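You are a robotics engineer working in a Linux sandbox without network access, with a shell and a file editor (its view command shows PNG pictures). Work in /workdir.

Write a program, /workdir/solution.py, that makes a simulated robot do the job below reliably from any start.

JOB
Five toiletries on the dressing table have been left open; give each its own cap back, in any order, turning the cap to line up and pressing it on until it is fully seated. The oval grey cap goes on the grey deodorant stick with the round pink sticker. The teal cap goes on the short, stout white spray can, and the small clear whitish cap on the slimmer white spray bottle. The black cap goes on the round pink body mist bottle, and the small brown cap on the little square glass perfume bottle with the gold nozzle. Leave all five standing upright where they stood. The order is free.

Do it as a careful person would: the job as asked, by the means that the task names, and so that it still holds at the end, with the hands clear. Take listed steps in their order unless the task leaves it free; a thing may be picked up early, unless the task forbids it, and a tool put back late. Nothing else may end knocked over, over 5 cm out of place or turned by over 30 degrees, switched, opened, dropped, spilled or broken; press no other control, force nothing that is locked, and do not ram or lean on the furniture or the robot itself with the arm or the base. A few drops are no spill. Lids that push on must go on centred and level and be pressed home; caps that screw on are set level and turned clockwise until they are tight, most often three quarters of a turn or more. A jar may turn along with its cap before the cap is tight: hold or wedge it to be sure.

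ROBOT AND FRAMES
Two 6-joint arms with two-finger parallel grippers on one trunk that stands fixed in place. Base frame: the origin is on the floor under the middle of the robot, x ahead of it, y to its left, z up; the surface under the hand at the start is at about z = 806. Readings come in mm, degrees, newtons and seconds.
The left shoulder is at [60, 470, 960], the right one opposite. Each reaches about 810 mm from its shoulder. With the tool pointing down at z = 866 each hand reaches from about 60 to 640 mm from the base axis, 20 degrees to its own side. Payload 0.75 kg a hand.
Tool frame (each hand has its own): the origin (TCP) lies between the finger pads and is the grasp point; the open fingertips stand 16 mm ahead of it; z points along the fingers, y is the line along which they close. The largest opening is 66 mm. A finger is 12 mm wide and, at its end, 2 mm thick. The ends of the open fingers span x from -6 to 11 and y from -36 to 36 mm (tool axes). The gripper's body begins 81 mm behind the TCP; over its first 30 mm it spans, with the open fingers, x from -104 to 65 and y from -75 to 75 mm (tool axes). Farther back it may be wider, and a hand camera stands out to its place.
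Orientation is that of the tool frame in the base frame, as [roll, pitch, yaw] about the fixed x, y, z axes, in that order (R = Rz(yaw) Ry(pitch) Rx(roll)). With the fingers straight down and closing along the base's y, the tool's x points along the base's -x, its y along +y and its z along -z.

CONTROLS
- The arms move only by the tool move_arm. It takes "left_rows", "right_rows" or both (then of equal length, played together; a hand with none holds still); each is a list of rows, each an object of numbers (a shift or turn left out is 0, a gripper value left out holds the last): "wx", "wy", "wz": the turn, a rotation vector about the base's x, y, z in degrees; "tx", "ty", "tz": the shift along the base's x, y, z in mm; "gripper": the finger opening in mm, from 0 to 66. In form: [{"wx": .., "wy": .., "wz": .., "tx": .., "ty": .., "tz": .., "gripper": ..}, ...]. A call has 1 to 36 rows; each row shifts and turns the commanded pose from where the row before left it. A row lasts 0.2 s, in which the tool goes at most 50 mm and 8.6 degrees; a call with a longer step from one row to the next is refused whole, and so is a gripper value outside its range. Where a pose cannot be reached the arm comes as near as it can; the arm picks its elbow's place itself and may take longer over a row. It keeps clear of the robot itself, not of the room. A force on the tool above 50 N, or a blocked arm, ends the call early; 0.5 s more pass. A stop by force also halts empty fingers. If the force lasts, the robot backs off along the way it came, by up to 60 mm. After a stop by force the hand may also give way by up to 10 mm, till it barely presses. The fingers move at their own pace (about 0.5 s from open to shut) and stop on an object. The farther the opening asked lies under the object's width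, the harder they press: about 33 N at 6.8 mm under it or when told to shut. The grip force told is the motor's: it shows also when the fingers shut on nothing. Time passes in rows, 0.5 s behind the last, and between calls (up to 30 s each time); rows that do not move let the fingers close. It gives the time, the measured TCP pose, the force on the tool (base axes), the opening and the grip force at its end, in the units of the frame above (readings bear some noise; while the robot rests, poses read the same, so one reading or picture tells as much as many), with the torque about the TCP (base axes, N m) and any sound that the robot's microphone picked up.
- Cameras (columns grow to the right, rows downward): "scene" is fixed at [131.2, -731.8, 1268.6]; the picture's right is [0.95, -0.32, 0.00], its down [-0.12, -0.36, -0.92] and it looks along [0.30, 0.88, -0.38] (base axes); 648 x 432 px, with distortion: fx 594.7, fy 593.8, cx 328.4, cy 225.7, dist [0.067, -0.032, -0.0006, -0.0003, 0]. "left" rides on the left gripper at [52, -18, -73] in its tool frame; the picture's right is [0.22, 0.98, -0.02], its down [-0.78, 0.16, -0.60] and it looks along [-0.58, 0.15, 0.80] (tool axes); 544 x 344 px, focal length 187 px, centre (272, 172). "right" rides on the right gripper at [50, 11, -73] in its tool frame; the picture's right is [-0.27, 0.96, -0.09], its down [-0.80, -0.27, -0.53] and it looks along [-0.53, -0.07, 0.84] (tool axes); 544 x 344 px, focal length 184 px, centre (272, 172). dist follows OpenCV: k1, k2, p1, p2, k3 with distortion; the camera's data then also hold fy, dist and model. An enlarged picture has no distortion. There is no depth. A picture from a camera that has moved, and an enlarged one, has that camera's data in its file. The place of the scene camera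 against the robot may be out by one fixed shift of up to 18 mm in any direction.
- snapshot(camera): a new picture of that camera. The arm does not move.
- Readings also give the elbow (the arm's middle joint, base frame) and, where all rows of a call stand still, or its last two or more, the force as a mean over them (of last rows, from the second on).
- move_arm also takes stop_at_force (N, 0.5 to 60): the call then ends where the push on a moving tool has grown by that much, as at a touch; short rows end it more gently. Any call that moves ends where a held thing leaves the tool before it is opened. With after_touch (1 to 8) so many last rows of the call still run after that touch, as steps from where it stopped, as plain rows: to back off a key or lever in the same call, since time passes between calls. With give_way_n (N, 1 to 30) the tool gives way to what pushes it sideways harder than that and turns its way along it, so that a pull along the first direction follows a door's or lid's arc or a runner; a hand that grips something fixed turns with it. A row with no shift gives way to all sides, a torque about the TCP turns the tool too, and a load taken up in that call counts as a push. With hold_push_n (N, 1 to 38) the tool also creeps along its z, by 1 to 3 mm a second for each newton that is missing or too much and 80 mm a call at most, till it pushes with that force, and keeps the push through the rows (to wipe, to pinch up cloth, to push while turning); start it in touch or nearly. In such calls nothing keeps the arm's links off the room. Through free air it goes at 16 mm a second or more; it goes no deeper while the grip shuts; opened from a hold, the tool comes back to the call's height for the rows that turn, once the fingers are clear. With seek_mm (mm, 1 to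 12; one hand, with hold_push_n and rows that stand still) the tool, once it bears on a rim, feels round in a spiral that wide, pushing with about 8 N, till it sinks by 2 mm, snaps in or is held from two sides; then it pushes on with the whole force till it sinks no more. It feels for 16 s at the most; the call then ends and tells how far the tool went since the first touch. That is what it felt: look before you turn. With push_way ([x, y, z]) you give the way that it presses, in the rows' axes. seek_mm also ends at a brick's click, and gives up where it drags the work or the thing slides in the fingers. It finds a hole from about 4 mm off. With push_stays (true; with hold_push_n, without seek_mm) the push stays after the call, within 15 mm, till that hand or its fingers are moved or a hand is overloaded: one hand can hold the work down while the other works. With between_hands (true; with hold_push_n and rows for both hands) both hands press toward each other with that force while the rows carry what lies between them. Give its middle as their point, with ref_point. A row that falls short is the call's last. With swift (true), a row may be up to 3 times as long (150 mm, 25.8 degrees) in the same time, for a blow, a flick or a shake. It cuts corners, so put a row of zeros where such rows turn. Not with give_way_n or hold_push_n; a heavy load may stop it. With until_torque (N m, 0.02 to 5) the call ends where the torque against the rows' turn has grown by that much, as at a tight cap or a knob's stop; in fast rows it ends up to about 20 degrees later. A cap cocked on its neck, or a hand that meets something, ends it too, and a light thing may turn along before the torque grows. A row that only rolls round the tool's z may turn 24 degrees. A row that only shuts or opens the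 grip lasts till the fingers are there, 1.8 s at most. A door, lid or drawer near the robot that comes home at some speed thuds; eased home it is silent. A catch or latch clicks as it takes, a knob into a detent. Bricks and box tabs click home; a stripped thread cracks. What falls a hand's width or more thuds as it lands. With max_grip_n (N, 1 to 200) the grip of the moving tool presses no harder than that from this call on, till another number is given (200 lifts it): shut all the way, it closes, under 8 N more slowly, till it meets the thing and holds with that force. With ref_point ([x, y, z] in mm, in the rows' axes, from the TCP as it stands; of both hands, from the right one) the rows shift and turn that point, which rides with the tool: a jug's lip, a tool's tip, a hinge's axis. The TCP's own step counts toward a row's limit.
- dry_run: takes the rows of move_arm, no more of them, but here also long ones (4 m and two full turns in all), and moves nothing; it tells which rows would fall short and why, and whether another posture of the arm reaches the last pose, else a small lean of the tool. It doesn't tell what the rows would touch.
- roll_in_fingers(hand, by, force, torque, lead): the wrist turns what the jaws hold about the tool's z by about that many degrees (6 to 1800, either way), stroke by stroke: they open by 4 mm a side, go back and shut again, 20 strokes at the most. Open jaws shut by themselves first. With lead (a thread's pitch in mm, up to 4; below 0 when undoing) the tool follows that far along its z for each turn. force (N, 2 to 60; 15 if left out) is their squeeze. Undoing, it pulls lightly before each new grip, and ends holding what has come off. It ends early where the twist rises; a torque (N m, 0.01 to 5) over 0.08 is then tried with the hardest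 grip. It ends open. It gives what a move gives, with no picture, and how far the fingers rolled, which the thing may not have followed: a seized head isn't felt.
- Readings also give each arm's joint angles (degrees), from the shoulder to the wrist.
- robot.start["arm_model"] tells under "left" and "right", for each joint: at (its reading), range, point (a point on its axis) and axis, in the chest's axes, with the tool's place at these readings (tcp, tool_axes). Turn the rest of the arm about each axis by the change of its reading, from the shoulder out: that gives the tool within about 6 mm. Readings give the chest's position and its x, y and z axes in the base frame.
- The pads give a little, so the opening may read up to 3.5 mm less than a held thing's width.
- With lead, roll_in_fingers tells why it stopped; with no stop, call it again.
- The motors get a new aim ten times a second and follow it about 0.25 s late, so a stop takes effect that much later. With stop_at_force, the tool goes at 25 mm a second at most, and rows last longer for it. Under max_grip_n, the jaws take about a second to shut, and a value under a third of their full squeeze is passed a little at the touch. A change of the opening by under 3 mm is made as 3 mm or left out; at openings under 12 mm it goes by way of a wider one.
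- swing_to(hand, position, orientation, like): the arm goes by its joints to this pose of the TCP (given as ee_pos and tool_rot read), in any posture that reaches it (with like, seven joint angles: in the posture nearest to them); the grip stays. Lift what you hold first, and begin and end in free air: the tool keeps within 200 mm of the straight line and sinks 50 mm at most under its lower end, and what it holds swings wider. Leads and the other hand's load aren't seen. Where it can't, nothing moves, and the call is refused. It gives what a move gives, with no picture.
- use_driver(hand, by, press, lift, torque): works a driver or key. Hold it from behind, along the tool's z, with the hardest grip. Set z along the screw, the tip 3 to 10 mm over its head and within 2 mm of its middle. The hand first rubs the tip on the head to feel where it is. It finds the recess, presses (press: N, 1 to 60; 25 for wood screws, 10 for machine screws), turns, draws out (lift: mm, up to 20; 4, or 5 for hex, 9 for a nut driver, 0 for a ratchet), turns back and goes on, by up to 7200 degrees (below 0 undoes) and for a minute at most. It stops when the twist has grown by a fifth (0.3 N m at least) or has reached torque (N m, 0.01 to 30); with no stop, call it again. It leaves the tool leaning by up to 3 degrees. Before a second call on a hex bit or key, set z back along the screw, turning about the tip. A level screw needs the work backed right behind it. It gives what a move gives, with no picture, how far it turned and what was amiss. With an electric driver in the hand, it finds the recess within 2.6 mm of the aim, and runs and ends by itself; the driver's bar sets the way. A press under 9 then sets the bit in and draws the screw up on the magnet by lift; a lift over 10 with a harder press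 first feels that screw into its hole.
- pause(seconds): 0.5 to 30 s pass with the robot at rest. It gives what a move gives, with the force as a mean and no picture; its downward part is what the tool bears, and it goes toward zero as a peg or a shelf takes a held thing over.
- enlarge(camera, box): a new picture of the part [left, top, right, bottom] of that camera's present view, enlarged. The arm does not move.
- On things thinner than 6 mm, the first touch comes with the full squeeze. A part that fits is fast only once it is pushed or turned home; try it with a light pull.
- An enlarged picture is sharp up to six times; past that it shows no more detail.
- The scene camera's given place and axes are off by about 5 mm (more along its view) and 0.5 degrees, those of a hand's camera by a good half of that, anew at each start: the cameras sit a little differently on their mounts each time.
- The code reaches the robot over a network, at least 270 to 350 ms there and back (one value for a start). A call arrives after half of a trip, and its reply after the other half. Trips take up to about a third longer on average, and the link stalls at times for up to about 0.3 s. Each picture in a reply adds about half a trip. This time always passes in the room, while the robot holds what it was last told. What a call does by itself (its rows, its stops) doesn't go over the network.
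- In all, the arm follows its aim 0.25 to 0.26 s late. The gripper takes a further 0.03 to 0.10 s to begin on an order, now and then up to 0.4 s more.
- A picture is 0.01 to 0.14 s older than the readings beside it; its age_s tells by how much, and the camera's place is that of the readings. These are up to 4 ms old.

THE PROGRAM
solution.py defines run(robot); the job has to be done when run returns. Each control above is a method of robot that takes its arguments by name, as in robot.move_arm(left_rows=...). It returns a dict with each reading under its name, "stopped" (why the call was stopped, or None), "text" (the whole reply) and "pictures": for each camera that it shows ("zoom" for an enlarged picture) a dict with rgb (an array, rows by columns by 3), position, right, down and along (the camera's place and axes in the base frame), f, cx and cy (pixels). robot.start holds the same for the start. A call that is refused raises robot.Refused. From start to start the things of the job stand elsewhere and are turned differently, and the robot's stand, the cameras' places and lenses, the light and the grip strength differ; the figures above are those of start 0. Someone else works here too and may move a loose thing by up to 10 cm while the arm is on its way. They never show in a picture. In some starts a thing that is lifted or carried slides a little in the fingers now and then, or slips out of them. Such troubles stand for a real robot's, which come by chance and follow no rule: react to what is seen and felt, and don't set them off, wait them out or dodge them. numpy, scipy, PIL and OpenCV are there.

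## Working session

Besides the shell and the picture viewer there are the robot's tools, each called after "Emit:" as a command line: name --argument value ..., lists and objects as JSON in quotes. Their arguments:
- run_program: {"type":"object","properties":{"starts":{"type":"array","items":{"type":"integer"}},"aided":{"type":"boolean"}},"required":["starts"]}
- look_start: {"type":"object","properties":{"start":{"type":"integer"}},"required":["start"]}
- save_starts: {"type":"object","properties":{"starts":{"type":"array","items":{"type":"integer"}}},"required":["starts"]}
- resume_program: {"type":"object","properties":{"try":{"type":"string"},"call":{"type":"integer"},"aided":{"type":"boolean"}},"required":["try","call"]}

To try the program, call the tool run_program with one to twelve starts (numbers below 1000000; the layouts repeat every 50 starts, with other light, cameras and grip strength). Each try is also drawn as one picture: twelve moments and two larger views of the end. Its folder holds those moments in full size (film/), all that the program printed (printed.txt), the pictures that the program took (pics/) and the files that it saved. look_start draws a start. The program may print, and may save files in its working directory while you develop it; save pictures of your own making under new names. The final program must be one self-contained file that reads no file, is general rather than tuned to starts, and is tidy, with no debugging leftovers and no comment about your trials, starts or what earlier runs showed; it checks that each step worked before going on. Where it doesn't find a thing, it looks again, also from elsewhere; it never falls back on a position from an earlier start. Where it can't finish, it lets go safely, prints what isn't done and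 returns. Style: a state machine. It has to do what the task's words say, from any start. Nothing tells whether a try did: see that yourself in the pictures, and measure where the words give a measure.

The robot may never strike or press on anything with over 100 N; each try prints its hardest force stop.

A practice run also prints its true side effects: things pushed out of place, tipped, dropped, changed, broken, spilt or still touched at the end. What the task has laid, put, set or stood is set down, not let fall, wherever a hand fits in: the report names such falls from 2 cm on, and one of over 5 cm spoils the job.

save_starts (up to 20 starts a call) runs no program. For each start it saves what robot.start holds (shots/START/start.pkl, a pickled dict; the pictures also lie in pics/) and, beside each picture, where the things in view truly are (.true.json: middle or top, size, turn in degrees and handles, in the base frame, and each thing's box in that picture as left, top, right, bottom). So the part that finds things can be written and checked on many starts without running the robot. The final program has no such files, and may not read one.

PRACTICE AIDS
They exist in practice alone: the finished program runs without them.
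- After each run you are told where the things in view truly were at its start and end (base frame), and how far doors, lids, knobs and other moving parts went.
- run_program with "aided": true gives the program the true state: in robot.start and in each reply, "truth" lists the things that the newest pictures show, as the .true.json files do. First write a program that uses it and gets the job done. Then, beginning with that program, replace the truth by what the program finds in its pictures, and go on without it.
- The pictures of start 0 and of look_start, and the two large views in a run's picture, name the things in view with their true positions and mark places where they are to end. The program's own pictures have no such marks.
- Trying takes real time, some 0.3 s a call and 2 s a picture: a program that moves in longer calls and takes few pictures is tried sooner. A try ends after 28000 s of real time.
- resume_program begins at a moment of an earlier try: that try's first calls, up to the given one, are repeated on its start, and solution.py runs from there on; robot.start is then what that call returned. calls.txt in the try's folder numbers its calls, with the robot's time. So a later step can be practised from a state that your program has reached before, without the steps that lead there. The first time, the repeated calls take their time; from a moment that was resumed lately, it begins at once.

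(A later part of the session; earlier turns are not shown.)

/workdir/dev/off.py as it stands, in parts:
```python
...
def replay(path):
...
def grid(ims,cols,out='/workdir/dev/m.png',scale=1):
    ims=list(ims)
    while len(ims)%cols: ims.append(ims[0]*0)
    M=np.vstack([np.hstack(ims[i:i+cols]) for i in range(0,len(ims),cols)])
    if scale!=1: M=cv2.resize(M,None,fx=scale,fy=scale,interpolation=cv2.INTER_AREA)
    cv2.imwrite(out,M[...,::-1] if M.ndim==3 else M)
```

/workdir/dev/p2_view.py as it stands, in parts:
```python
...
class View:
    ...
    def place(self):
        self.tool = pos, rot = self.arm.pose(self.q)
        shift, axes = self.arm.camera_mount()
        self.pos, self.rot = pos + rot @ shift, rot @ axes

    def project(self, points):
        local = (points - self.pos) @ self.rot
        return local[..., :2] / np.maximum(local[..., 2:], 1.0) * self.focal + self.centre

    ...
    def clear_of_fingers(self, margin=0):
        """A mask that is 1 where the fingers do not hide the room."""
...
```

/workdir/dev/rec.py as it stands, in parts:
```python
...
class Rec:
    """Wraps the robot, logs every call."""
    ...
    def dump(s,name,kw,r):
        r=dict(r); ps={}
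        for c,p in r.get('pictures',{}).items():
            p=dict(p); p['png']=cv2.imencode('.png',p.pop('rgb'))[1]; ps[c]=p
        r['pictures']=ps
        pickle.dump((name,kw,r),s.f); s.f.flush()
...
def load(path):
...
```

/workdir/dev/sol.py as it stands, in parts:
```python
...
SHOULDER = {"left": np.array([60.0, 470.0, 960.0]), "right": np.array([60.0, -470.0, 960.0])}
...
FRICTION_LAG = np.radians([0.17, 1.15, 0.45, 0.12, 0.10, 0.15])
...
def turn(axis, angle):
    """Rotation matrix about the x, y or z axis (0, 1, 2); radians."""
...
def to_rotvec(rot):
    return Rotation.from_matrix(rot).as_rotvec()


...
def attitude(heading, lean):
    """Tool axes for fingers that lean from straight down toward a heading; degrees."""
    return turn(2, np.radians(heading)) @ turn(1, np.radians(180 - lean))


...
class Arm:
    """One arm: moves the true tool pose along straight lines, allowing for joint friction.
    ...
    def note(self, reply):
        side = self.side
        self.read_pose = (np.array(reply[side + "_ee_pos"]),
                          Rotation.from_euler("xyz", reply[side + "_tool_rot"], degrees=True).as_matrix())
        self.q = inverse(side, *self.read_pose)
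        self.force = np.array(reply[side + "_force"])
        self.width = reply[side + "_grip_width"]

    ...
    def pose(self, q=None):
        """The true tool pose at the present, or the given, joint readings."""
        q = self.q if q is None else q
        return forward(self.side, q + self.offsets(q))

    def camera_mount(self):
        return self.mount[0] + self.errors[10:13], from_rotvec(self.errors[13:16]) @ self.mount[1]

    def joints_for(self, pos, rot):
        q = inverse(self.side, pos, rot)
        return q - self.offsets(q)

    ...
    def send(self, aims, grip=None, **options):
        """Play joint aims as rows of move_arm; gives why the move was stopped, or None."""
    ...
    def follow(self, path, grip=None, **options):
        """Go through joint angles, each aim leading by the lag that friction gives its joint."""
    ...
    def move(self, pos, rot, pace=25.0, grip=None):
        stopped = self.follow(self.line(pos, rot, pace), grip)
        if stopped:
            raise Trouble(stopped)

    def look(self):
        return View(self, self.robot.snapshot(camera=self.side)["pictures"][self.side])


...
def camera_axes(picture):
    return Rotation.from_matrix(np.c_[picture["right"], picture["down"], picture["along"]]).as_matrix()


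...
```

```bash
cd /workdir && cat dev/p2_view.py && cat dev/rec.py dev/off.py dev/t1.py dev/lay.py && cat solution.py && ls dev runs
```

```text
# ------------------------------------------------------------------ pictures

FINGER = np.array([(x, y, z) for z, xs, ys in ((17, (-7, 7), (-1, 4)), (-52, (-27, 27), (-1, 20)),
                                              (-66, (-27, 27), (-1, 26))) for x in xs for y in ys], float)


def camera_axes(picture):
    return Rotation.from_matrix(np.c_[picture["right"], picture["down"], picture["along"]]).as_matrix()


class View:
    """A picture of a hand camera, with the camera's true pose as far as it is calibrated."""

    def __init__(self, arm, picture):
        self.arm, self.rgb, self.width = arm, picture["rgb"], arm.width
        self.focal = picture["f"]
        self.centre = np.array([picture["cx"], picture["cy"]]) - 0.5
        rot = camera_axes(picture) @ arm.mount[1].T
        self.q = inverse(arm.side, picture["position"] - rot @ arm.mount[0], rot)
        self.keypoints = None
        self.place()

    def place(self):
        self.tool = pos, rot = self.arm.pose(self.q)
        shift, axes = self.arm.camera_mount()
        self.pos, self.rot = pos + rot @ shift, rot @ axes

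    def project(self, points):
        local = (points - self.pos) @ self.rot
        return local[..., :2] / np.maximum(local[..., 2:], 1.0) * self.focal + self.centre

    def rays(self, pixels):
        return unit(np.c_[(pixels - self.centre) / self.focal, np.ones(len(pixels))]) @ self.rot.T

    def clear_of_fingers(self, margin=0):
        """A mask that is 1 where the fingers do not hide the room."""
        mask = np.ones(self.rgb.shape[:2], np.uint8)
        pos, rot = self.tool
        for sign in (1, -1):
            corners = (FINGER + [0, self.width / 2, 0]) * [1, sign, 1]
            hull = cv2.convexHull(self.project(corners @ rot.T + pos).round().astype(np.int32))
            cv2.fillConvexPoly(mask, hull, 0)
        return cv2.erode(mask, np.ones((2 * margin + 1,) * 2, np.uint8))

    def features(self):
        """SIFT features, taken in a stereographic copy, which keeps shapes at the wide edges."""
        if self.keypoints is None:
            def source(pixels):
                flat = (pixels - [320, 240]) / 300
                return flat / (1 - np.sum(flat**2, -1, keepdims=True) / 4) * self.focal + self.centre

            lookup = source(np.dstack(np.meshgrid(np.arange(640), np.arange(480)))).astype(np.float32)
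            grey = (255 * (cv2.cvtColor(self.rgb, cv2.COLOR_RGB2GRAY) / 255) ** 0.6).astype(np.uint8)
            grey = cv2.remap(grey, lookup, None, cv2.INTER_CUBIC, borderMode=cv2.BORDER_REPLICATE)
            mask = cv2.remap(self.clear_of_fingers(4), lookup, None, cv2.INTER_NEAREST)
            sift = cv2.SIFT_create(1000, contrastThreshold=0.008, enable_precise_upscale=True)
            found, codes = sift.detectAndCompute(grey, cv2.erode(mask, np.ones((9, 9), np.uint8)))
            codes = np.zeros((0, 128), np.float32) if codes is None else codes
            self.keypoints = (source(np.array([k.pt for k in found]).reshape(-1, 2)),
                              np.sqrt(codes / codes.sum(1, keepdims=True)))
            self.sizes = np.array([k.size for k in found])
        return self.keypoints


# --------------------------------------------------------------- calibration

def match_features(a, b, gate):
    """Pairs of features that look alike and whose rays meet within gate (radians)."""
    (pixels_a, codes_a), (pixels_b, codes_b) = a.features(), b.features()
    if min(len(pixels_a), len(pixels_b)) < 2:
        return np.zeros((0, 2), int)
    planes = unit(np.cross(b.pos - a.pos, a.rays(pixels_a)))
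    alike = (codes_a @ codes_b.T) * (np.abs(planes @ b.rays(pixels_b).T) < gate)
    i, j = np.arange(len(pixels_a)), alike.argmax(1)
    best, mutual = alike[i, j], alike.argmax(0)[j] == i
    alike[i, j] = 0
    good = mutual & (best > 0.92) & (1 - best < 0.55 * (1 - alike.max(1)))
    return np.c_[i, j][good]


def triangulate(origins, rays, track):
    """For each track the point nearest to its rays, and how firmly they fix it."""
    across = np.eye(3) - rays[:, :, None] * rays[:, None, :]
    gather = coo_matrix((np.ones(len(track)), (track, np.arange(len(track))))).tocsr()
    normal = (gather @ across.reshape(-1, 9)).reshape(-1, 3, 3) + 1e-9 * np.eye(3)
    moment = gather @ (across @ origins[:, :, None])[:, :, 0]
    return np.linalg.solve(normal, moment[:, :, None])[:, :, 0], normal


def calibrate(arms, views):
    """Find the arms' errors that make the views agree; gives the points seen in the room."""
    first = np.cumsum([0] + [len(v.features()[0]) for v in views])
    owner = np.repeat(np.arange(len(views)), np.diff(first))
    pixel = 1 / views[0].focal

    def all_rays():
        return np.array([v.pos for v in views])[owner], np.vstack([v.rays(v.features()[0]) for v in views])

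    def all_matches(gate):
        return np.vstack([match_features(a, b, gate) + first[[i, j]]
                          for i, a in enumerate(views) for j, b in enumerate(views[:i])
                          if 25 < np.linalg.norm(a.pos - b.pos) < 330]).T

    def adjust(misfit, scale):
        def residuals(x):
            for arm, errors in zip(arms, x.reshape(len(arms), -1)):
                arm.errors = errors * Arm.ERROR_SIZES
            for view in views:
                view.place()
            off = misfit() / scale
            return np.r_[np.sign(off) * np.sqrt(np.log1p(off**2)), x]

        begin = np.concatenate([arm.errors / Arm.ERROR_SIZES for arm in arms])
        res = least_squares(residuals, begin, ftol=1e-4, max_nfev=20)
        residuals(res.x); global COV; COV = np.linalg.inv(res.jac.T @ res.jac)

    def ray_gaps():
        origins, rays = all_rays()
        return np.sum(unit(np.cross(origins[right] - origins[left], rays[left])) * rays[right], 1)

    def point_gaps():
        origins, rays = (part[used] for part in all_rays())
        return unit(triangulate(origins, rays, track)[0][track] - origins) - rays

    if not any(arm.errors.any() for arm in arms):
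        left, right = all_matches(0.15)
        if len(left) < 200:
            raise Trouble("the hand cameras show too little to calibrate the arms")
        for scale in (6, 1.5):
            adjust(ray_gaps, scale * pixel)
    left, right = all_matches(8 * pixel)
    close = np.abs(ray_gaps()) < 1.5 * pixel
    links = coo_matrix((np.ones(close.sum()), (left[close], right[close])), (len(owner),) * 2)
    label = connected_components(links, directed=False)[1]
    used = np.arange(len(owner))
    for limit in (3, 1.3):
        while True:
            used = used[np.bincount(label[used])[label[used]] >= 3]
            track = np.unique(label[used], return_inverse=True)[1]
            gaps = np.linalg.norm(point_gaps(), axis=1)
            worst = np.zeros(len(track))
            np.maximum.at(worst, track, gaps)
            if worst.max() <= limit * pixel:
                break
            used = used[gaps <= np.maximum(0.8 * worst[track], limit * pixel)]
        adjust(lambda: point_gaps().ravel(), 0.4 * pixel)
    global DBG; DBG = (np.linalg.norm(point_gaps(), axis=1) / pixel, np.concatenate([v.sizes for v in views])[used], owner[used], point_gaps())
    points, firmness = triangulate(*(part[used] for part in all_rays()), track)
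    return points[np.linalg.eigvalsh(firmness)[:, 0] > 0.01]


import pickle, numpy as np, cv2, os
class Rec:
    """Wraps the robot, logs every call."""
    def __init__(s,robot):
        s.r=robot; s.start=robot.start; s.Refused=robot.Refused
        s.f=open('log.pkl','wb'); s.n=0
        s.dump('start',{},robot.start); s.truth=robot.start.get('truth')
    def dump(s,name,kw,r):
        r=dict(r); ps={}
        for c,p in r.get('pictures',{}).items():
            p=dict(p); p['png']=cv2.imencode('.png',p.pop('rgb'))[1]; ps[c]=p
        r['pictures']=ps
        pickle.dump((name,kw,r),s.f); s.f.flush()
    def note(s,**kw):
        pickle.dump(('note',kw,{}),s.f); s.f.flush()
    def __getattr__(s,name):
        fn=getattr(s.r,name)
        def call(**kw):
            r=fn(**kw); s.n+=1; s.dump(name,kw,r)
            if 'truth' in r: s.truth=r['truth']
            return r
        return call
def load(path):
    out=[]
    with open(os.path.join(path,'log.pkl'),'rb') as f:
        while True:
            try: e=pickle.load(f)
            except EOFError: break
            for p in e[2].get('pictures',{}).values():
                p['rgb']=cv2.imdecode(p.pop('png'),1)
            out.append(e)
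    return out
import sys,time,pickle,os; sys.path.insert(0,'/workdir/dev')
from rec import load
from sol import *
np.set_printoptions(precision=2,suppress=True,linewidth=200)
class Fake:
    def __init__(s,start): s.start=start
def replay(path):
    L=load(path);rb=Fake(L[0][2]);arms={s:Arm(rb,s) for s in ('left','right')};V=[];T={}
    for i,(n,kw,r) in enumerate(L):
        for t in r.get('truth',[]): T.setdefault(t['name'],t)
        if 'left_ee_pos' in r:
            for a in arms.values(): a.note(r)
        if n in('snapshot','enlarge') and kw['camera']!='scene':
            V.append(View(arms[kw['camera']],list(r['pictures'].values())[0]));V[-1].i=i;V[-1].kind=n
    return list(arms.values()),V,T,L
def grid(ims,cols,out='/workdir/dev/m.png',scale=1):
    ims=list(ims)
    while len(ims)%cols: ims.append(ims[0]*0)
    M=np.vstack([np.hstack(ims[i:i+cols]) for i in range(0,len(ims),cols)])
    if scale!=1: M=cv2.resize(M,None,fx=scale,fy=scale,interpolation=cv2.INTER_AREA)
    cv2.imwrite(out,M[...,::-1] if M.ndim==3 else M)
from off import *
import sol
def show(e): return np.r_[np.degrees(e[:10]),e[10:13],np.degrees(e[13:])]
for s in (2,4,9,11,20,25):
    arms,V,T,L=replay(f'runs/009_start{s}')
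    t0=time.time();P=calibrate(arms,V[:18]);e1=[a.errors.copy() for a in arms];p1=np.array([v.tool[0] for v in V]);R1=[v.rot for v in V];t1=time.time()
    P=calibrate(arms,V)
    g,sz,own,_=sol.DBG
    print(s,'t',round(t1-t0,1),round(time.time()-t1,1),len(P),len(g),'tcp change',np.abs(np.array([v.tool[0] for v in V])-p1).max(0),'rot',np.abs([np.degrees(to_rotvec(v.rot@r.T)) for v,r in zip(V,R1)]).max(0),[round(float(np.median(g[(sz>a)&(sz<b)])),2) for a,b in((0,3),(3,5),(5,9),(9,99))])
    for a in arms: print('   ',show(a.errors))
    pickle.dump(([a.errors for a in arms],P),open(f'runs/009_start{s}/cal.pkl','wb'))
print(show(np.sqrt(np.diag(sol.COV))[:16]*Arm.ERROR_SIZES))
import json,pickle,numpy as np
N=['square perfume bottle','pink body mist','small face mist','dry shampoo can','deodorant stick']
def truth(s):
    T={}
    for c in ('scene','left','right'):
        for t in json.load(open(f'/workdir/shots/{s}/pics/000_{c}.true.json'))['things']: T[t['name']]=t
    return T
if __name__=='__main__':
  for s in range(35):
    T=truth(s);z0=T[N[0]]['foot_top_z'][0];o=f'{s:2d} z{z0:.0f} '
    for n in N:
        c=T[n]['centre'];top=T[n]['foot_top_z'][1]+14+35
        best=[]
        for sy in (-470,470):
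            r=np.hypot(c[0]-60,c[1]-sy)
            th=np.arange(0,91);d=np.hypot(r-200*np.sin(np.radians(th)),top+200*np.cos(np.radians(th))-960)
            best.append(th[d<590][0] if (d<590).any() else 99)
        o+=f'| {c[0]:.0f},{c[1]:4.0f} R{best[0]:2d} L{best[1]:2d} '
    for n in ('green mousse can cap','roll-on cap'):
        o+=f" {n[:4]} {T[n]['centre'][0]:.0f},{T[n]['centre'][1]:.0f},h{T[n]['foot_top_z'][1]-z0:.0f}" if n in T else ''
    print(o)
import numpy as np, sys, time
sys.path.insert(0,'/workdir/dev')
from rec import Rec
from sol import *
np.set_printoptions(precision=2,suppress=True,linewidth=200)
def T(robot,name):
    for t in robot.truth:
        if t['name']==name: return t
def run(robot):
    robot=Rec(robot)
    sys.stdout=open('out.txt','w',1)
    z0=T(robot,'pink body mist')['foot_top_z'][0]
    arms=[Arm(robot,s) for s in ('left','right')]
    zs=min(a.pose()[0][2] for a in arms)
    def go(a,x,y,z,hd,ln):
        sg=1 if a.side=='left' else -1
        p=np.array([x,sg*y,z],float);R=attitude(sg*hd,ln)
        while not a.reaches(p,R) or a.joints_for(p,R)[2]<np.radians(40): p[:2]+=5*unit(SHOULDER[a.side][:2]-p[:2])
        a.move(p,R)
        robot.note(side=a.side,want=a.joints_for(p,R),q=a.q,cmd=inverse(a.side,*a.aim),way=a.way)
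        print(a.side,p,a.pose()[0]-p,np.degrees(a.bias),a.force)
        return a.look()
    V=[]
    for a in arms: V.append(go(a,320,290,zs,0,10))
    for a in arms:
        for x,y,hd,ln in [(400,270,0,0),(390,200,-45,0),(370,130,-10,0),(340,60,-20,25),(300,130,10,20),(330,190,45,5),(290,220,0,25),(310,290,-50,20)]:
            V.append(go(a,x,y,zs,hd,ln))
    for a in arms:
        for x,y,hd,ln in [(400,300,-65,10),(410,210,-20,10),(400,110,-20,15),(370,30,-15,25),(300,80,0,25),(300,180,0,25),(330,250,35,15),(310,300,0,20)]:
            V.append(go(a,x,y,z0+185,hd,ln))
dev:
__pycache__
build.py
fit0.py
kin.py
lay.py
m.png
m_left.png
m_right.png
m_scene.png
mont.py
off.py
p1_arm.py
p2_view.py
rec.py
sfm0.py
simple.py
sol.py
stiff.py
stiff2.py
stiff3.py
summ.py
t1.py
t2.py
t3.py

runs:
002_start1
004_start5
005_start5
006_start1
006_start5
006_start7
007_start5
008_start4
009_start11
009_start2
009_start20
009_start25
009_start4
009_start9
```

View /workdir/start0/pics/000_scene.png

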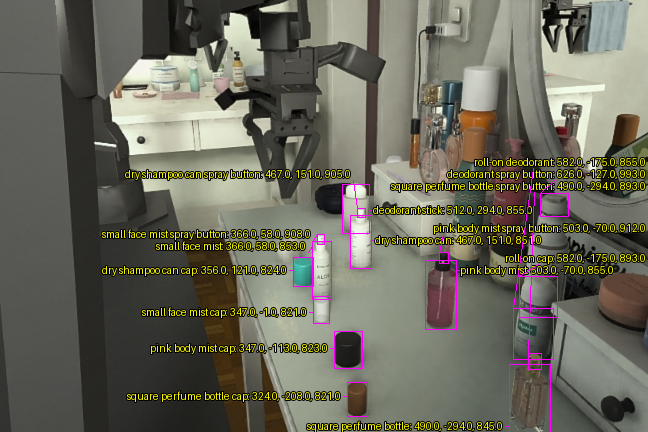

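```bash
cd /workdir && cat dev/t2.py dev/t3.py; ls runs/009_start2; ls runs/009_start2/pics | head -50; python3 - <<'E'
import sys; sys.path.insert(0,'dev')
from off import *
arms,V,T,L=replay('runs/009_start2')
grid([v.rgb for v in V[18:34]][:12],3)
for k,t in T.items(): print(t)
E
```

```text
from off import *
s=20
arms,V,T,L=replay(f'runs/009_start{s}')
N=[kw for n,kw,r in L if n=='note']
for k,v in zip(N,V):
    if k['side']=='left': print(np.degrees(k['cmd']-k['q']),k['way'].astype(int),'creep',np.degrees(v.q-k['q']),(forward('left',k['cmd'])[0]-forward('left',k['q'])[0]).round(1))
E,P=pickle.load(open(f'runs/009_start{s}/cal.pkl','rb'))
for a,e in zip(arms,E): a.errors=e
for v in V: v.place()
print([len(v.features()[0]) for v in V])
for i in range(2,9):
    o=[]
    for j in list(range(2,10))+list(range(18,24)):
        if i==j: continue
        a,b=V[i],V[j];m=match_features(a,b,0.04)
        if len(m)<3: o.append('-');continue
        g=np.sum(unit(np.cross(b.pos-a.pos,a.rays(a.features()[0][m[:,0]])))*b.rays(b.features()[0][m[:,1]]),1)*185
        o.append(f'{len(m)}:{np.median(abs(g)):.2f}')
    print(*o)
from off import *
import sol
def mk(mode,F,clahe,ct):
    def features(self):
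        if self.keypoints is None:
            grey = (255 * (cv2.cvtColor(self.rgb, cv2.COLOR_RGB2GRAY) / 255) ** 0.6).astype(np.uint8)
            mask=self.clear_of_fingers(4)
            if mode!='plain':
                W,H=(int(F*2.15),int(F*1.6)) if mode=='stereo' else (int(F*3.4),int(F*3.4))
                def src(p):
                    s=(p-[W/2,H/2])/F
                    if mode=='stereo': return s/np.maximum(1-(s**2).sum(-1,keepdims=True)/4,1e-3)*self.focal+self.centre
                    return self.project(self.pos+100*np.concatenate([s[...,::-1]+[0.5,0],-np.ones(s.shape[:-1]+(1,))],-1))
                m=src(np.dstack(np.meshgrid(np.arange(W),np.arange(H)))).astype(np.float32)
                grey=cv2.remap(grey,m,None,cv2.INTER_CUBIC,borderMode=cv2.BORDER_REPLICATE);mask=cv2.erode(cv2.remap(mask,m,None,cv2.INTER_NEAREST),np.ones((7,7)))
            else: src=lambda p:p
            sift = cv2.SIFT_create(1200, contrastThreshold=ct, enable_precise_upscale=True,sigma=clahe)
            found, codes = sift.detectAndCompute(grey, mask)
            self.keypoints = (src(np.array([k.pt for k in found]).reshape(-1, 2)),np.sqrt(codes / codes.sum(1, keepdims=True)))
        return self.keypoints
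    return features
for s in (20,11):
  arms,V,T,L=replay(f'runs/009_start{s}')
  E,P=pickle.load(open(f'runs/009_start{s}/cal.pkl','rb'))
  for a,e in zip(arms,E): a.errors=e
  for v in V: v.place()
  for cfg in [('plain',0,1.6,.015),('plain',0,1.6,.006),('stereo',250,1.6,.015),('stereo',250,1.6,.006),('stereo',330,1.6,.008),('top',170,1.6,.008)]:
    View.features=mk(*cfg)
    for v in V: v.keypoints=None
    G=[];t0=time.time()
    for i,a in enumerate(V):
        for b in V[:i]:
            if a.arm is not b.arm: continue
            m=match_features(a,b,0.04)
            G+=list(np.sum(unit(np.cross(b.pos-a.pos,a.rays(a.features()[0][m[:,0]])))*b.rays(b.features()[0][m[:,1]]),1)*185)
    G=np.abs(G);print(s,cfg,np.mean([len(v.features()[0]) for v in V]).round(),len(G),(G<1).sum(),(G<.3).sum(),round(time.time()-t0,1))
cal.pkl
calls.txt
film
film.png
log.pkl
out.txt
pics
printed.txt
solution.py
000_left.json
000_left.png
000_right.json
000_right.png
000_scene.json
000_scene.png
002_left.json
002_left.png
005_right.json
005_right.png
007_left.json
007_left.png
010_left.json
010_left.png
012_left.json
012_left.png
015_left.json
015_left.png
017_left.json
017_left.png
020_left.json
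020_left.png
022_left.json
022_left.png
025_left.json
025_left.png
027_right.json
027_right.png
030_right.json
030_right.png
032_right.json
032_right.png
035_right.json
035_right.png
037_right.json
037_right.png
040_right.json
040_right.png
042_right.json
042_right.png
045_right.json
045_right.png
047_left.json
047_left.png
050_left.json
050_left.png
052_left.json
052_left.png
054_left.json
054_left.png
{'name': 'deodorant stick', 'centre': [470.0, 234.0, 842.0], 'size': [50.0, 29.0, 102.0], 'yaw': -84.0, 'tilt': 0, 'foot_top_z': [791.0, 892.0]}
{'name': 'dry shampoo can', 'centre': [556.0, 12.0, 835.0], 'size': [34.0, 34.0, 88.0], 'yaw': 13.0, 'tilt': 0, 'foot_top_z': [791.0, 879.0]}
{'name': 'small face mist', 'centre': [514.0, -170.0, 838.0], 'size': [29.0, 29.0, 93.0], 'yaw': -74.0, 'tilt': 0, 'foot_top_z': [791.0, 884.0]}
{'name': 'pink body mist', 'centre': [398.0, -70.0, 840.0], 'size': [39.0, 39.0, 97.0], 'yaw': -100.0, 'tilt': 0, 'foot_top_z': [791.0, 888.0]}
{'name': 'square perfume bottle', 'centre': [439.0, -228.0, 828.0], 'size': [32.0, 22.0, 73.0], 'yaw': 73.0, 'tilt': 0, 'foot_top_z': [791.0, 864.0]}
{'name': 'dry shampoo can cap', 'centre': [352.0, 88.0, 809.0], 'size': [34.0, 34.0, 36.0], 'yaw': -51.0, 'tilt': 0, 'foot_top_z': [791.0, 827.0]}
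{'name': 'pink body mist spray button', 'centre': [398.0, -70.0, 897.0], 'moves': 'slides', 'axis': [0.0, 0.0, -1.0], 'now': -0.0, 'shut_open': [0.0, 4.0]}
{'name': 'deodorant stick cap', 'centre': [366.0, 170.0, 809.0], 'size': [50.0, 29.0, 36.0], 'yaw': -80.0, 'tilt': 0, 'foot_top_z': [791.0, 827.0]}
{'name': 'small face mist cap', 'centre': [342.0, -32.0, 806.0], 'size': [24.0, 24.0, 31.0], 'yaw': -77.0, 'tilt': 0, 'foot_top_z': [791.0, 822.0]}
{'name': 'dry shampoo can spray button', 'centre': [556.0, 12.0, 888.0], 'moves': 'slides', 'axis': [0.0, 0.0, -1.0], 'now': -0.0, 'shut_open': [0.0, 4.0]}
{'name': 'pink body mist cap', 'centre': [341.0, -137.0, 808.0], 'size': [36.0, 36.0, 34.0], 'yaw': -52.0, 'tilt': 0, 'foot_top_z': [791.0, 825.0]}
{'name': 'green mousse can cap', 'centre': [634.0, 36.0, 1005.0], 'size': [33.0, 33.0, 47.0], 'yaw': -117.0, 'tilt': 0, 'foot_top_z': [981.0, 1029.0]}
{'name': 'square perfume bottle spray button', 'centre': [439.0, -228.0, 873.0], 'moves': 'slides', 'axis': [0.0, 0.0, -1.0], 'now': -0.0, 'shut_open': [0.0, 4.0]}
{'name': 'lilac liner brush', 'centre': [610.0, 199.0, 897.0], 'size': [6.0, 6.0, 160.0], 'yaw': -179.0, 'tilt': 90, 'foot_top_z': [894.0, 901.0]}
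{'name': 'square perfume bottle cap', 'centre': [322.0, -224.0, 806.0], 'size': [21.0, 21.0, 30.0], 'yaw': -86.0, 'tilt': 0, 'foot_top_z': [791.0, 821.0]}
{'name': 'round perfume bottle cap', 'centre': [650.0, 171.0, 1009.0], 'size': [29.0, 25.0, 24.0], 'yaw': -99.0, 'tilt': 0, 'foot_top_z': [997.0, 1021.0]}
{'name': 'small face mist spray button', 'centre': [514.0, -170.0, 893.0], 'moves': 'slides', 'axis': [0.0, 0.0, -1.0], 'now': -0.0, 'shut_open': [0.0, 4.0]}
{'name': 'portable radio speaker', 'centre': [557.0, 391.0, 811.0], 'size': [103.0, 111.0, 41.0], 'yaw': -91.0, 'tilt': 0, 'foot_top_z': [791.0, 832.0]}
{'name': 'speaker play button', 'centre': [532.0, 377.0, 834.0], 'moves': 'slides', 'axis': [0.0, 0.0, -1.0], 'now': -0.0, 'shut_open': [0.0, 2.0]}
{'name': 'speaker power button', 'centre': [532.0, 406.0, 834.0], 'moves': 'slides', 'axis': [0.0, 0.0, -1.0], 'now': -0.0, 'shut_open': [0.0, 2.0]}
{'name': 'setting spray cap', 'centre': [595.0, -377.0, 1022.0], 'size': [42.0, 42.0, 60.0], 'yaw': -137.0, 'tilt': 0, 'foot_top_z': [992.0, 1052.0]}
{'name': 'mascara cap', 'centre': [514.0, -473.0, 873.0], 'size': [22.0, 22.0, 123.0], 'yaw': -145.0, 'tilt': 0, 'foot_top_z': [811.0, 935.0]}
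{'name': 'setting spray', 'centre': [595.0, -377.0, 953.0], 'size': [43.0, 43.0, 117.0], 'yaw': -137.0, 'tilt': 0, 'foot_top_z': [895.0, 1011.0]}
{'name': 'travel atomiser cap', 'centre': [671.0, 288.0, 976.0], 'size': [18.0, 18.0, 28.0], 'yaw': -92.0, 'tilt': 0, 'foot_top_z': [962.0, 990.0]}
{'name': 'drop-shaped perfume bottle cap', 'centre': [678.0, 232.0, 988.0], 'size': [28.0, 28.0, 39.0], 'yaw': -97.0, 'tilt': 0, 'foot_top_z': [968.0, 1007.0]}
{'name': 'drop-shaped perfume bottle spray button', 'centre': [678.0, 232.0, 987.0], 'moves': 'slides', 'axis': [0.0, 0.0, -1.0], 'now': -0.0, 'shut_open': [0.0, 4.0]}
{'name': 'round perfume bottle', 'centre': [650.0, 171.0, 947.0], 'size': [71.0, 22.0, 104.0], 'yaw': -99.0, 'tilt': 0, 'foot_top_z': [895.0, 998.0]}
{'name': 'roll-on cap', 'centre': [587.0, -214.0, 875.0], 'size': [39.0, 39.0, 40.0], 'yaw': -113.0, 'tilt': 0, 'foot_top_z': [855.0, 895.0]}
{'name': 'powder jar lid', 'centre': [620.0, -314.0, 920.0], 'size': [67.0, 67.0, 19.0], 'yaw': -105.0, 'tilt': 0, 'foot_top_z': [910.0, 930.0]}
{'name': 'powder jar', 'centre': [620.0, -314.0, 907.0], 'size': [65.0, 65.0, 24.0], 'yaw': -105.0, 'tilt': 0, 'foot_top_z': [895.0, 919.0]}
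{'name': 'deodorant spray button', 'centre': [631.0, -172.0, 974.0], 'moves': 'slides', 'axis': [0.0, 0.0, -1.0], 'now': -0.0, 'shut_open': [0.0, 3.0]}
{'name': 'roll-on deodorant', 'centre': [587.0, -214.0, 838.0], 'size': [41.0, 41.0, 94.0], 'yaw': -113.0, 'tilt': 0, 'foot_top_z': [791.0, 885.0]}
{'name': 'green mousse can', 'centre': [634.0, 36.0, 893.0], 'size': [47.0, 47.0, 204.0], 'yaw': -117.0, 'tilt': 0, 'foot_top_z': [791.0, 995.0]}
{'name': 'curler handle', 'centre': [575.0, -442.0, 902.0], 'moves': 'turns', 'axis': [0.0, 0.0, 1.0], 'pivot': [584.0, -441.0, 897.0], 'now': -0.0, 'shut_open': [0.0, 15.0]}
{'name': 'no smoking sign', 'centre': [360.0, -510.0, 792.0], 'size': [207.0, 202.0, 2.0], 'yaw': -100.0, 'tilt': 0, 'foot_top_z': [791.0, 793.0]}
```

View /workdir/dev/m.png

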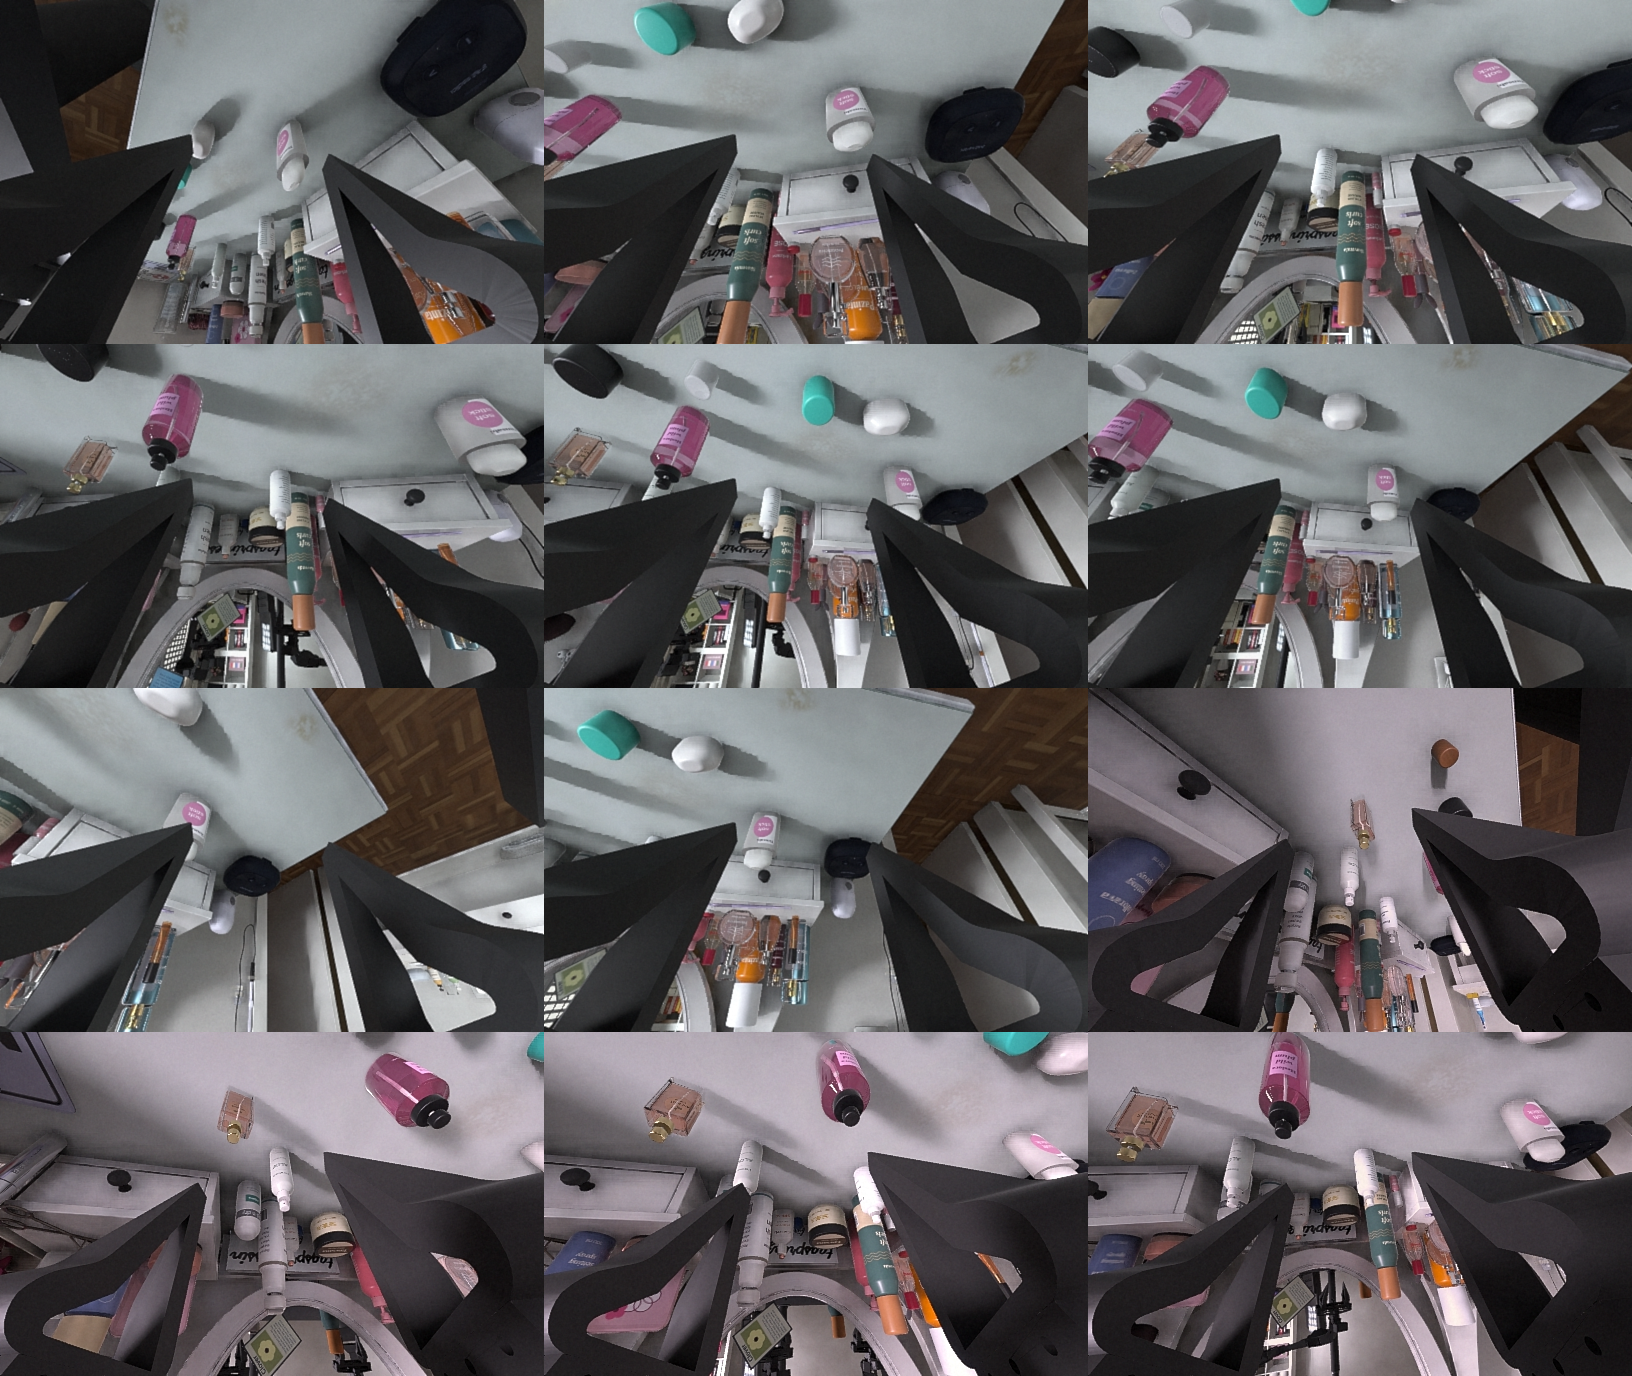

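```bash
cd /workdir && cat > dev/t4.py <<'E'
from off import *
NAMES=['square perfume bottle','pink body mist','small face mist','dry shampoo can','deodorant stick']
def ring(t,z):
    a=np.linspace(0,2*np.pi,40);s=t['size'];R=turn(2,np.radians(t['yaw']))
    return np.c_[s[0]/2*np.cos(a),s[1]/2*np.sin(a),0*a]@R.T+[t['centre'][0],t['centre'][1],z]
s=int(sys.argv[1])
arms,V,T,L=replay(f'runs/009_start{s}')
E,P=pickle.load(open(f'runs/009_start{s}/cal.pkl','rb'))
for a,e in zip(arms,E): a.errors=e
for v in V: v.place()
ims=[]
for n in ['dry shampoo can cap','pink body mist cap','pink body mist','dry shampoo can']:
    t=T[n];c=np.array(t['centre']);k=0
    for side in ('left','right'):
      k=0
      for v in sorted(V,key=lambda v:np.linalg.norm(v.pos-c)):
        if v.arm.side!=side: continue
        p=v.project(c)
        if not(30<p[0]<514 and 30<p[1]<314) or not v.clear_of_fingers(10)[int(p[1]),int(p[0])]: continue
        S=3;x0,y0=int(p[0])-40,int(p[1])-40
        im=cv2.warpAffine(v.rgb,np.array([[S,0,-S*x0],[0,S,-S*y0]],float),(80*S,80*S),flags=cv2.INTER_CUBIC)
        for z in t['foot_top_z']:
            q=(v.project(ring(t,z))-[x0,y0])*S
            cv2.polylines(im,[(q*16).round().astype(np.int32)],True,(255,255,0),1,cv2.LINE_AA,4)
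        ims.append(im);k+=1
        if k==3:break
      while k<3: ims.append(np.zeros((240,240,3),np.uint8));k+=1
grid(ims,6)
E
python3 dev/t4.py 2
```

```text
(no output)
```

View /workdir/dev/m.png

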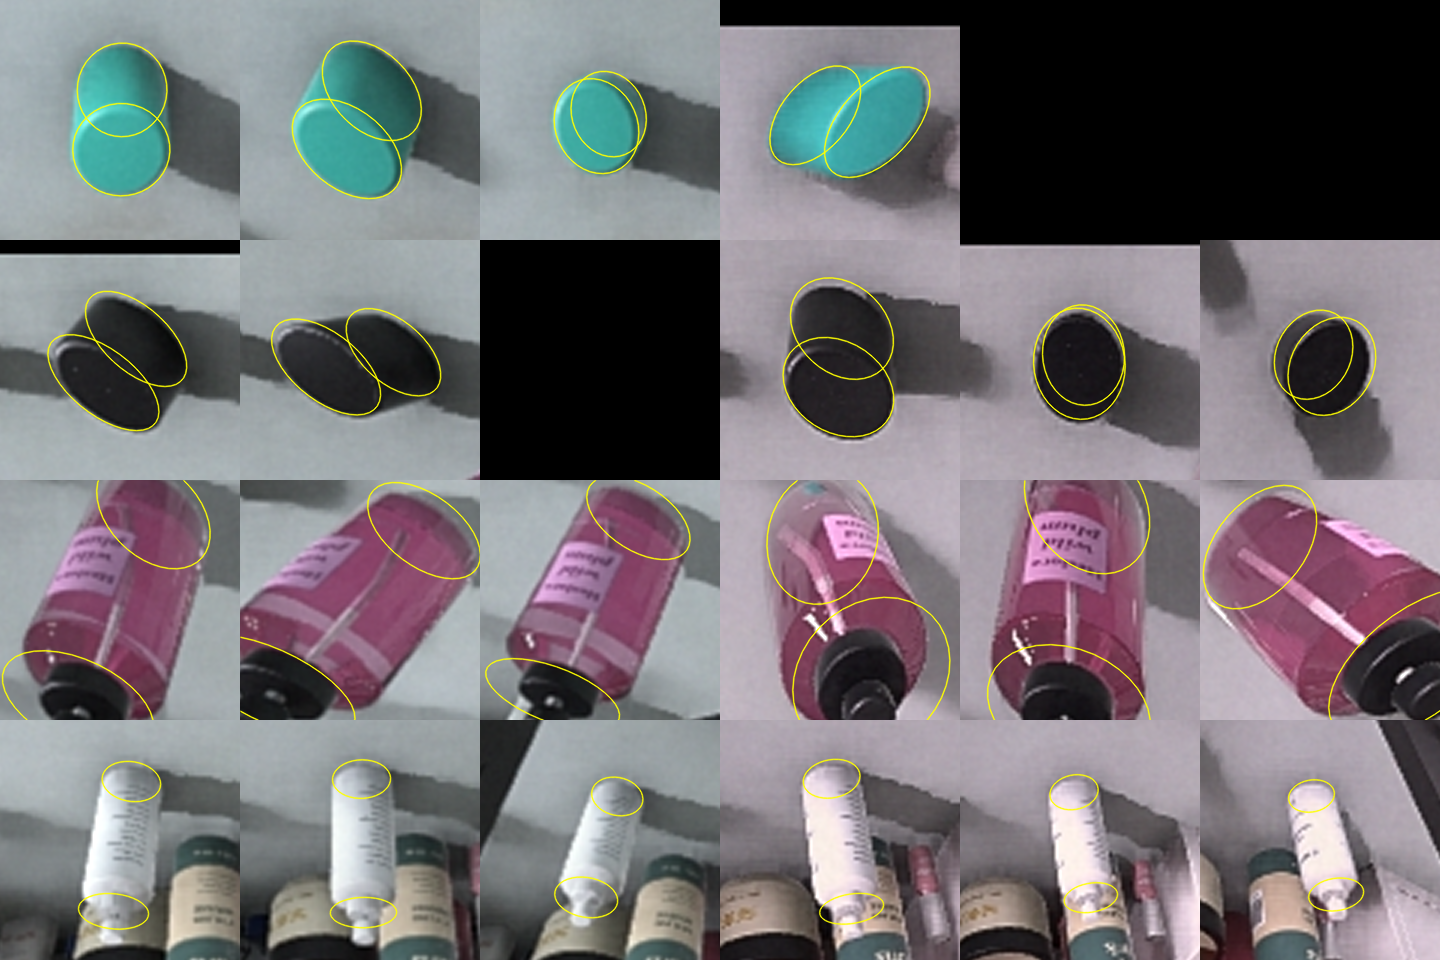

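```bash
cd /workdir && cat > dev/xp.py <<'E'
import numpy as np, sys, time, pickle, glob
sys.path.insert(0,'/workdir/dev')
from rec import Rec, load
from sol import *
np.set_printoptions(precision=2,suppress=True,linewidth=200)
class X:
    def __init__(s,robot):
        s.r=Rec(robot); sys.stdout=open('out.txt','w',1)
        s.T={}
        s.arms={k:Arm(s.r,k) for k in ('left','right')}
        for st in (2,4,9,11,20,25):
            d=pickle.load(open(f'/workdir/shots/{st}/start.pkl','rb'))
            if np.allclose(d['left_ee_pos'],robot.start['left_ee_pos'],atol=1) and np.allclose(d['right_ee_pos'],robot.start['right_ee_pos'],atol=1):
                s.st=st
                E,P=pickle.load(open(f'/workdir/runs/009_start{st}/cal.pkl','rb'))
                for a,e in zip(s.arms.values(),E): a.errors=e
        s.T=pickle.load(open(f'/workdir/dev/truth{s.st}.pkl','rb'))
        s.z0=s.T['pink body mist']['foot_top_z'][0]
    def upd(s):
        for t in s.r.truth: s.T[t['name']]=t
    def show(s,*names):
        s.upd();seen={t['name'] for t in s.r.truth}
        return ' '.join(f"[{n[:5]} {s.T[n]['centre']} t{s.T[n]['tilt']} y{s.T[n]['yaw']}{'' if n in seen else '?'}]" for n in names)
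    def zoom(s,cam,p,size):
        if cam=='scene':
            c=s.r.start['pictures']['scene'];l=(p-np.array(c['position']))@camera_axes(c);f=c['f'];u=l[:2]/l[2]*f+[c['cx'],c['cy']];W,H=648,432
        else:
            a=s.arms[cam];pos,rot=a.pose();sh,ax=a.camera_mount();c=s.r.start['pictures'][cam];f=c['f']
            l=(p-pos-rot@sh)@(rot@ax);u=l[:2]/l[2]*f+[c['cx'],c['cy']];W,H=544,344
        h=min(H,max(H/6,size/l[2]*f));w=h*W/H
        x0=np.clip(u[0]-w/2,0,W-w);y0=np.clip(u[1]-h/2,0,H-h)
        return s.r.enlarge(camera=cam,box=[int(x0),int(y0),int(x0+w),int(y0+h)])
    def settle(s,a,p,R,tol=0.5,n=6):
        for i in range(n):
            e=a.pose()[0]-p;er=np.degrees(to_rotvec(a.pose()[1]@R.T))
            print('   settle',e,er,np.degrees(a.joints_for(p,R)-a.q))
            if np.hypot(*e[:2])<tol and abs(e[2])<2.5: break
            a.follow([a.joints_for(p,R)])
    def head(s,a,p):
        d=p-SHOULDER[a.side];return np.degrees(np.arctan2(d[1],d[0]))
E
python3 - <<'E'
import sys; sys.path.insert(0,'/workdir/dev')
from off import *
for s in (2,4,9,11,20,25):
    arms,V,T,L=replay(f'/workdir/runs/009_start{s}')
    pickle.dump(T,open(f'/workdir/dev/truth{s}.pkl','wb'))
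    print(s,L[0][2]['pictures']['scene']['position'],[(n[:6],T[n]['centre'][:2],T[n+' cap']['centre'][:2]) for n in ['square perfume bottle','pink body mist','small face mist','dry shampoo can','deodorant stick']])
E
cat > solution.py <<'E'
import sys; sys.path.insert(0,'/workdir/dev')
from xp import *
def run(robot):
    x=X(robot);z0=x.z0;a=x.arms['right']
    for name in ['pink body mist','square perfume bottle']:
        cap=x.T[name+' cap'];b=x.T[name];lean=25
        c=np.array(cap['centre']);g=np.r_[c[:2],z0+22];R=attitude(x.head(a,g),lean)
        print(name,cap,b)
        a.move(g+[0,0,170],R,grip=55);a.look()
        a.move(g+[0,0,40],R);x.settle(a,g+[0,0,40],R,1);a.look()
        a.move(g,R,pace=10);x.settle(a,g,R,1);x.zoom(a.side,g,70)
        r=x.r.move_arm(**{a.side+'_rows':[{'gripper':0}]},max_grip_n=20);a.note(r);print(r['text'])
        held=a.pose()[1].T@(np.r_[c[:2],z0]-a.pose()[0]);held[1]=0;print('held',held)
        x.zoom(a.side,g,70);print(x.show(name+' cap'))
        a.move(g+[0,0,150],R);x.zoom(a.side,a.pose()[0],70);print(x.show(name+' cap'),a.pose()[0]+a.pose()[1]@held,a.width)
        top=np.r_[b['centre'][:2],b['foot_top_z'][1]];R=attitude(x.head(a,top),lean)
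        a.move(np.r_[top[:2],z0+172],R);a.look()
        p=top+[0,0,22]-R@held
        a.move(p,R,pace=10);x.settle(a,p,R);x.zoom(a.side,top,80);x.zoom('scene',top,90)
        for dz in list(range(14,-6,-5))+list(range(-6,-50,-3)):
            p=top+[0,0,dz]-R@held
            q=a.joints_for(p,R)
            if dz>2: st=a.follow([q])
            else:
                bias=a.bias.copy();st=a.send([q+a.bias+a.way*FRICTION_LAG]*2)
            txt=a.text
            x.zoom('scene',top,90)
            print(dz,st,a.pose()[0]+a.pose()[1]@held-top,a.force,a.width,x.show(name,name+' cap'),[l for l in txt.split('\n') if 'ound' in l or 'click' in l])
            if st or a.force[2]>32: break
        x.zoom(a.side,top,80)
        p,R=a.pose()
        a.way[:]=0;a.send([a.q+a.bias]*2);print('relax',a.pose()[0]-p,a.force)
        r=x.r.move_arm(**{a.side+'_rows':[{'gripper':55}]});a.note(r);print('open',a.pose()[0]-p,a.force)
        x.zoom(a.side,top,80)
        a.move(np.r_[p[:2],z0+190],R,pace=15);a.look();x.zoom('scene',top,90);print(x.show(name,name+' cap'))
E
```

```text
2 [ 219.8  766.5 1166.7] [('square', [439.0, -228.0], [322.0, -224.0]), ('pink b', [398.0, -70.0], [341.0, -137.0]), ('small ', [514.0, -170.0], [342.0, -32.0]), ('dry sh', [556.0, 12.0], [352.0, 88.0]), ('deodor', [470.0, 234.0], [366.0, 170.0])]
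4 [ 533.5  643.6 1224.7] [('square', [472.0, -255.0], [293.0, -117.0]), ('pink b', [410.0, -130.0], [305.0, -38.0]), ('small ', [460.0, -55.0], [308.0, 73.0]), ('dry sh', [474.0, 179.0], [304.0, 174.0]), ('deodor', [364.0, 179.0], [311.0, 260.0])]
9 [ 238.6 -635.9 1111.5] [('square', [343.0, -184.0], [368.0, -81.0]), ('pink b', [552.0, 88.0], [357.0, 24.0]), ('small ', [460.0, 169.0], [368.0, 118.0]), ('dry sh', [529.0, 187.0], [350.0, 220.0]), ('deodor', [361.0, 449.0], [329.0, 304.0])]
11 [-222.8 -485.9 1274.7] [('square', [387.0, -264.0], [325.0, -231.0]), ('pink b', [498.0, -253.0], [339.0, -125.0]), ('small ', [516.0, -164.0], [347.0, -2.0]), ('dry sh', [567.0, -6.0], [375.0, 94.0]), ('deodor', [445.0, 316.0], [381.0, 199.0])]
20 [ 233.8  790.7 1183. ] [('square', [341.0, -273.0], [319.0, -155.0]), ('pink b', [431.0, 94.0], [310.0, -30.0]), ('small ', [311.0, 127.0], [320.0, 64.0]), ('dry sh', [382.0, 228.0], [305.0, 179.0]), ('deodor', [426.0, 312.0], [306.0, 283.0])]
25 [ 839.3 1008.5 1407.4] [('square', [430.0, -241.0], [355.0, -227.0]), ('pink b', [467.0, -104.0], [377.0, -109.0]), ('small ', [594.0, -23.0], [380.0, -19.0]), ('dry sh', [618.0, 192.0], [391.0, 96.0]), ('deodor', [589.0, 291.0], [407.0, 192.0])]
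```

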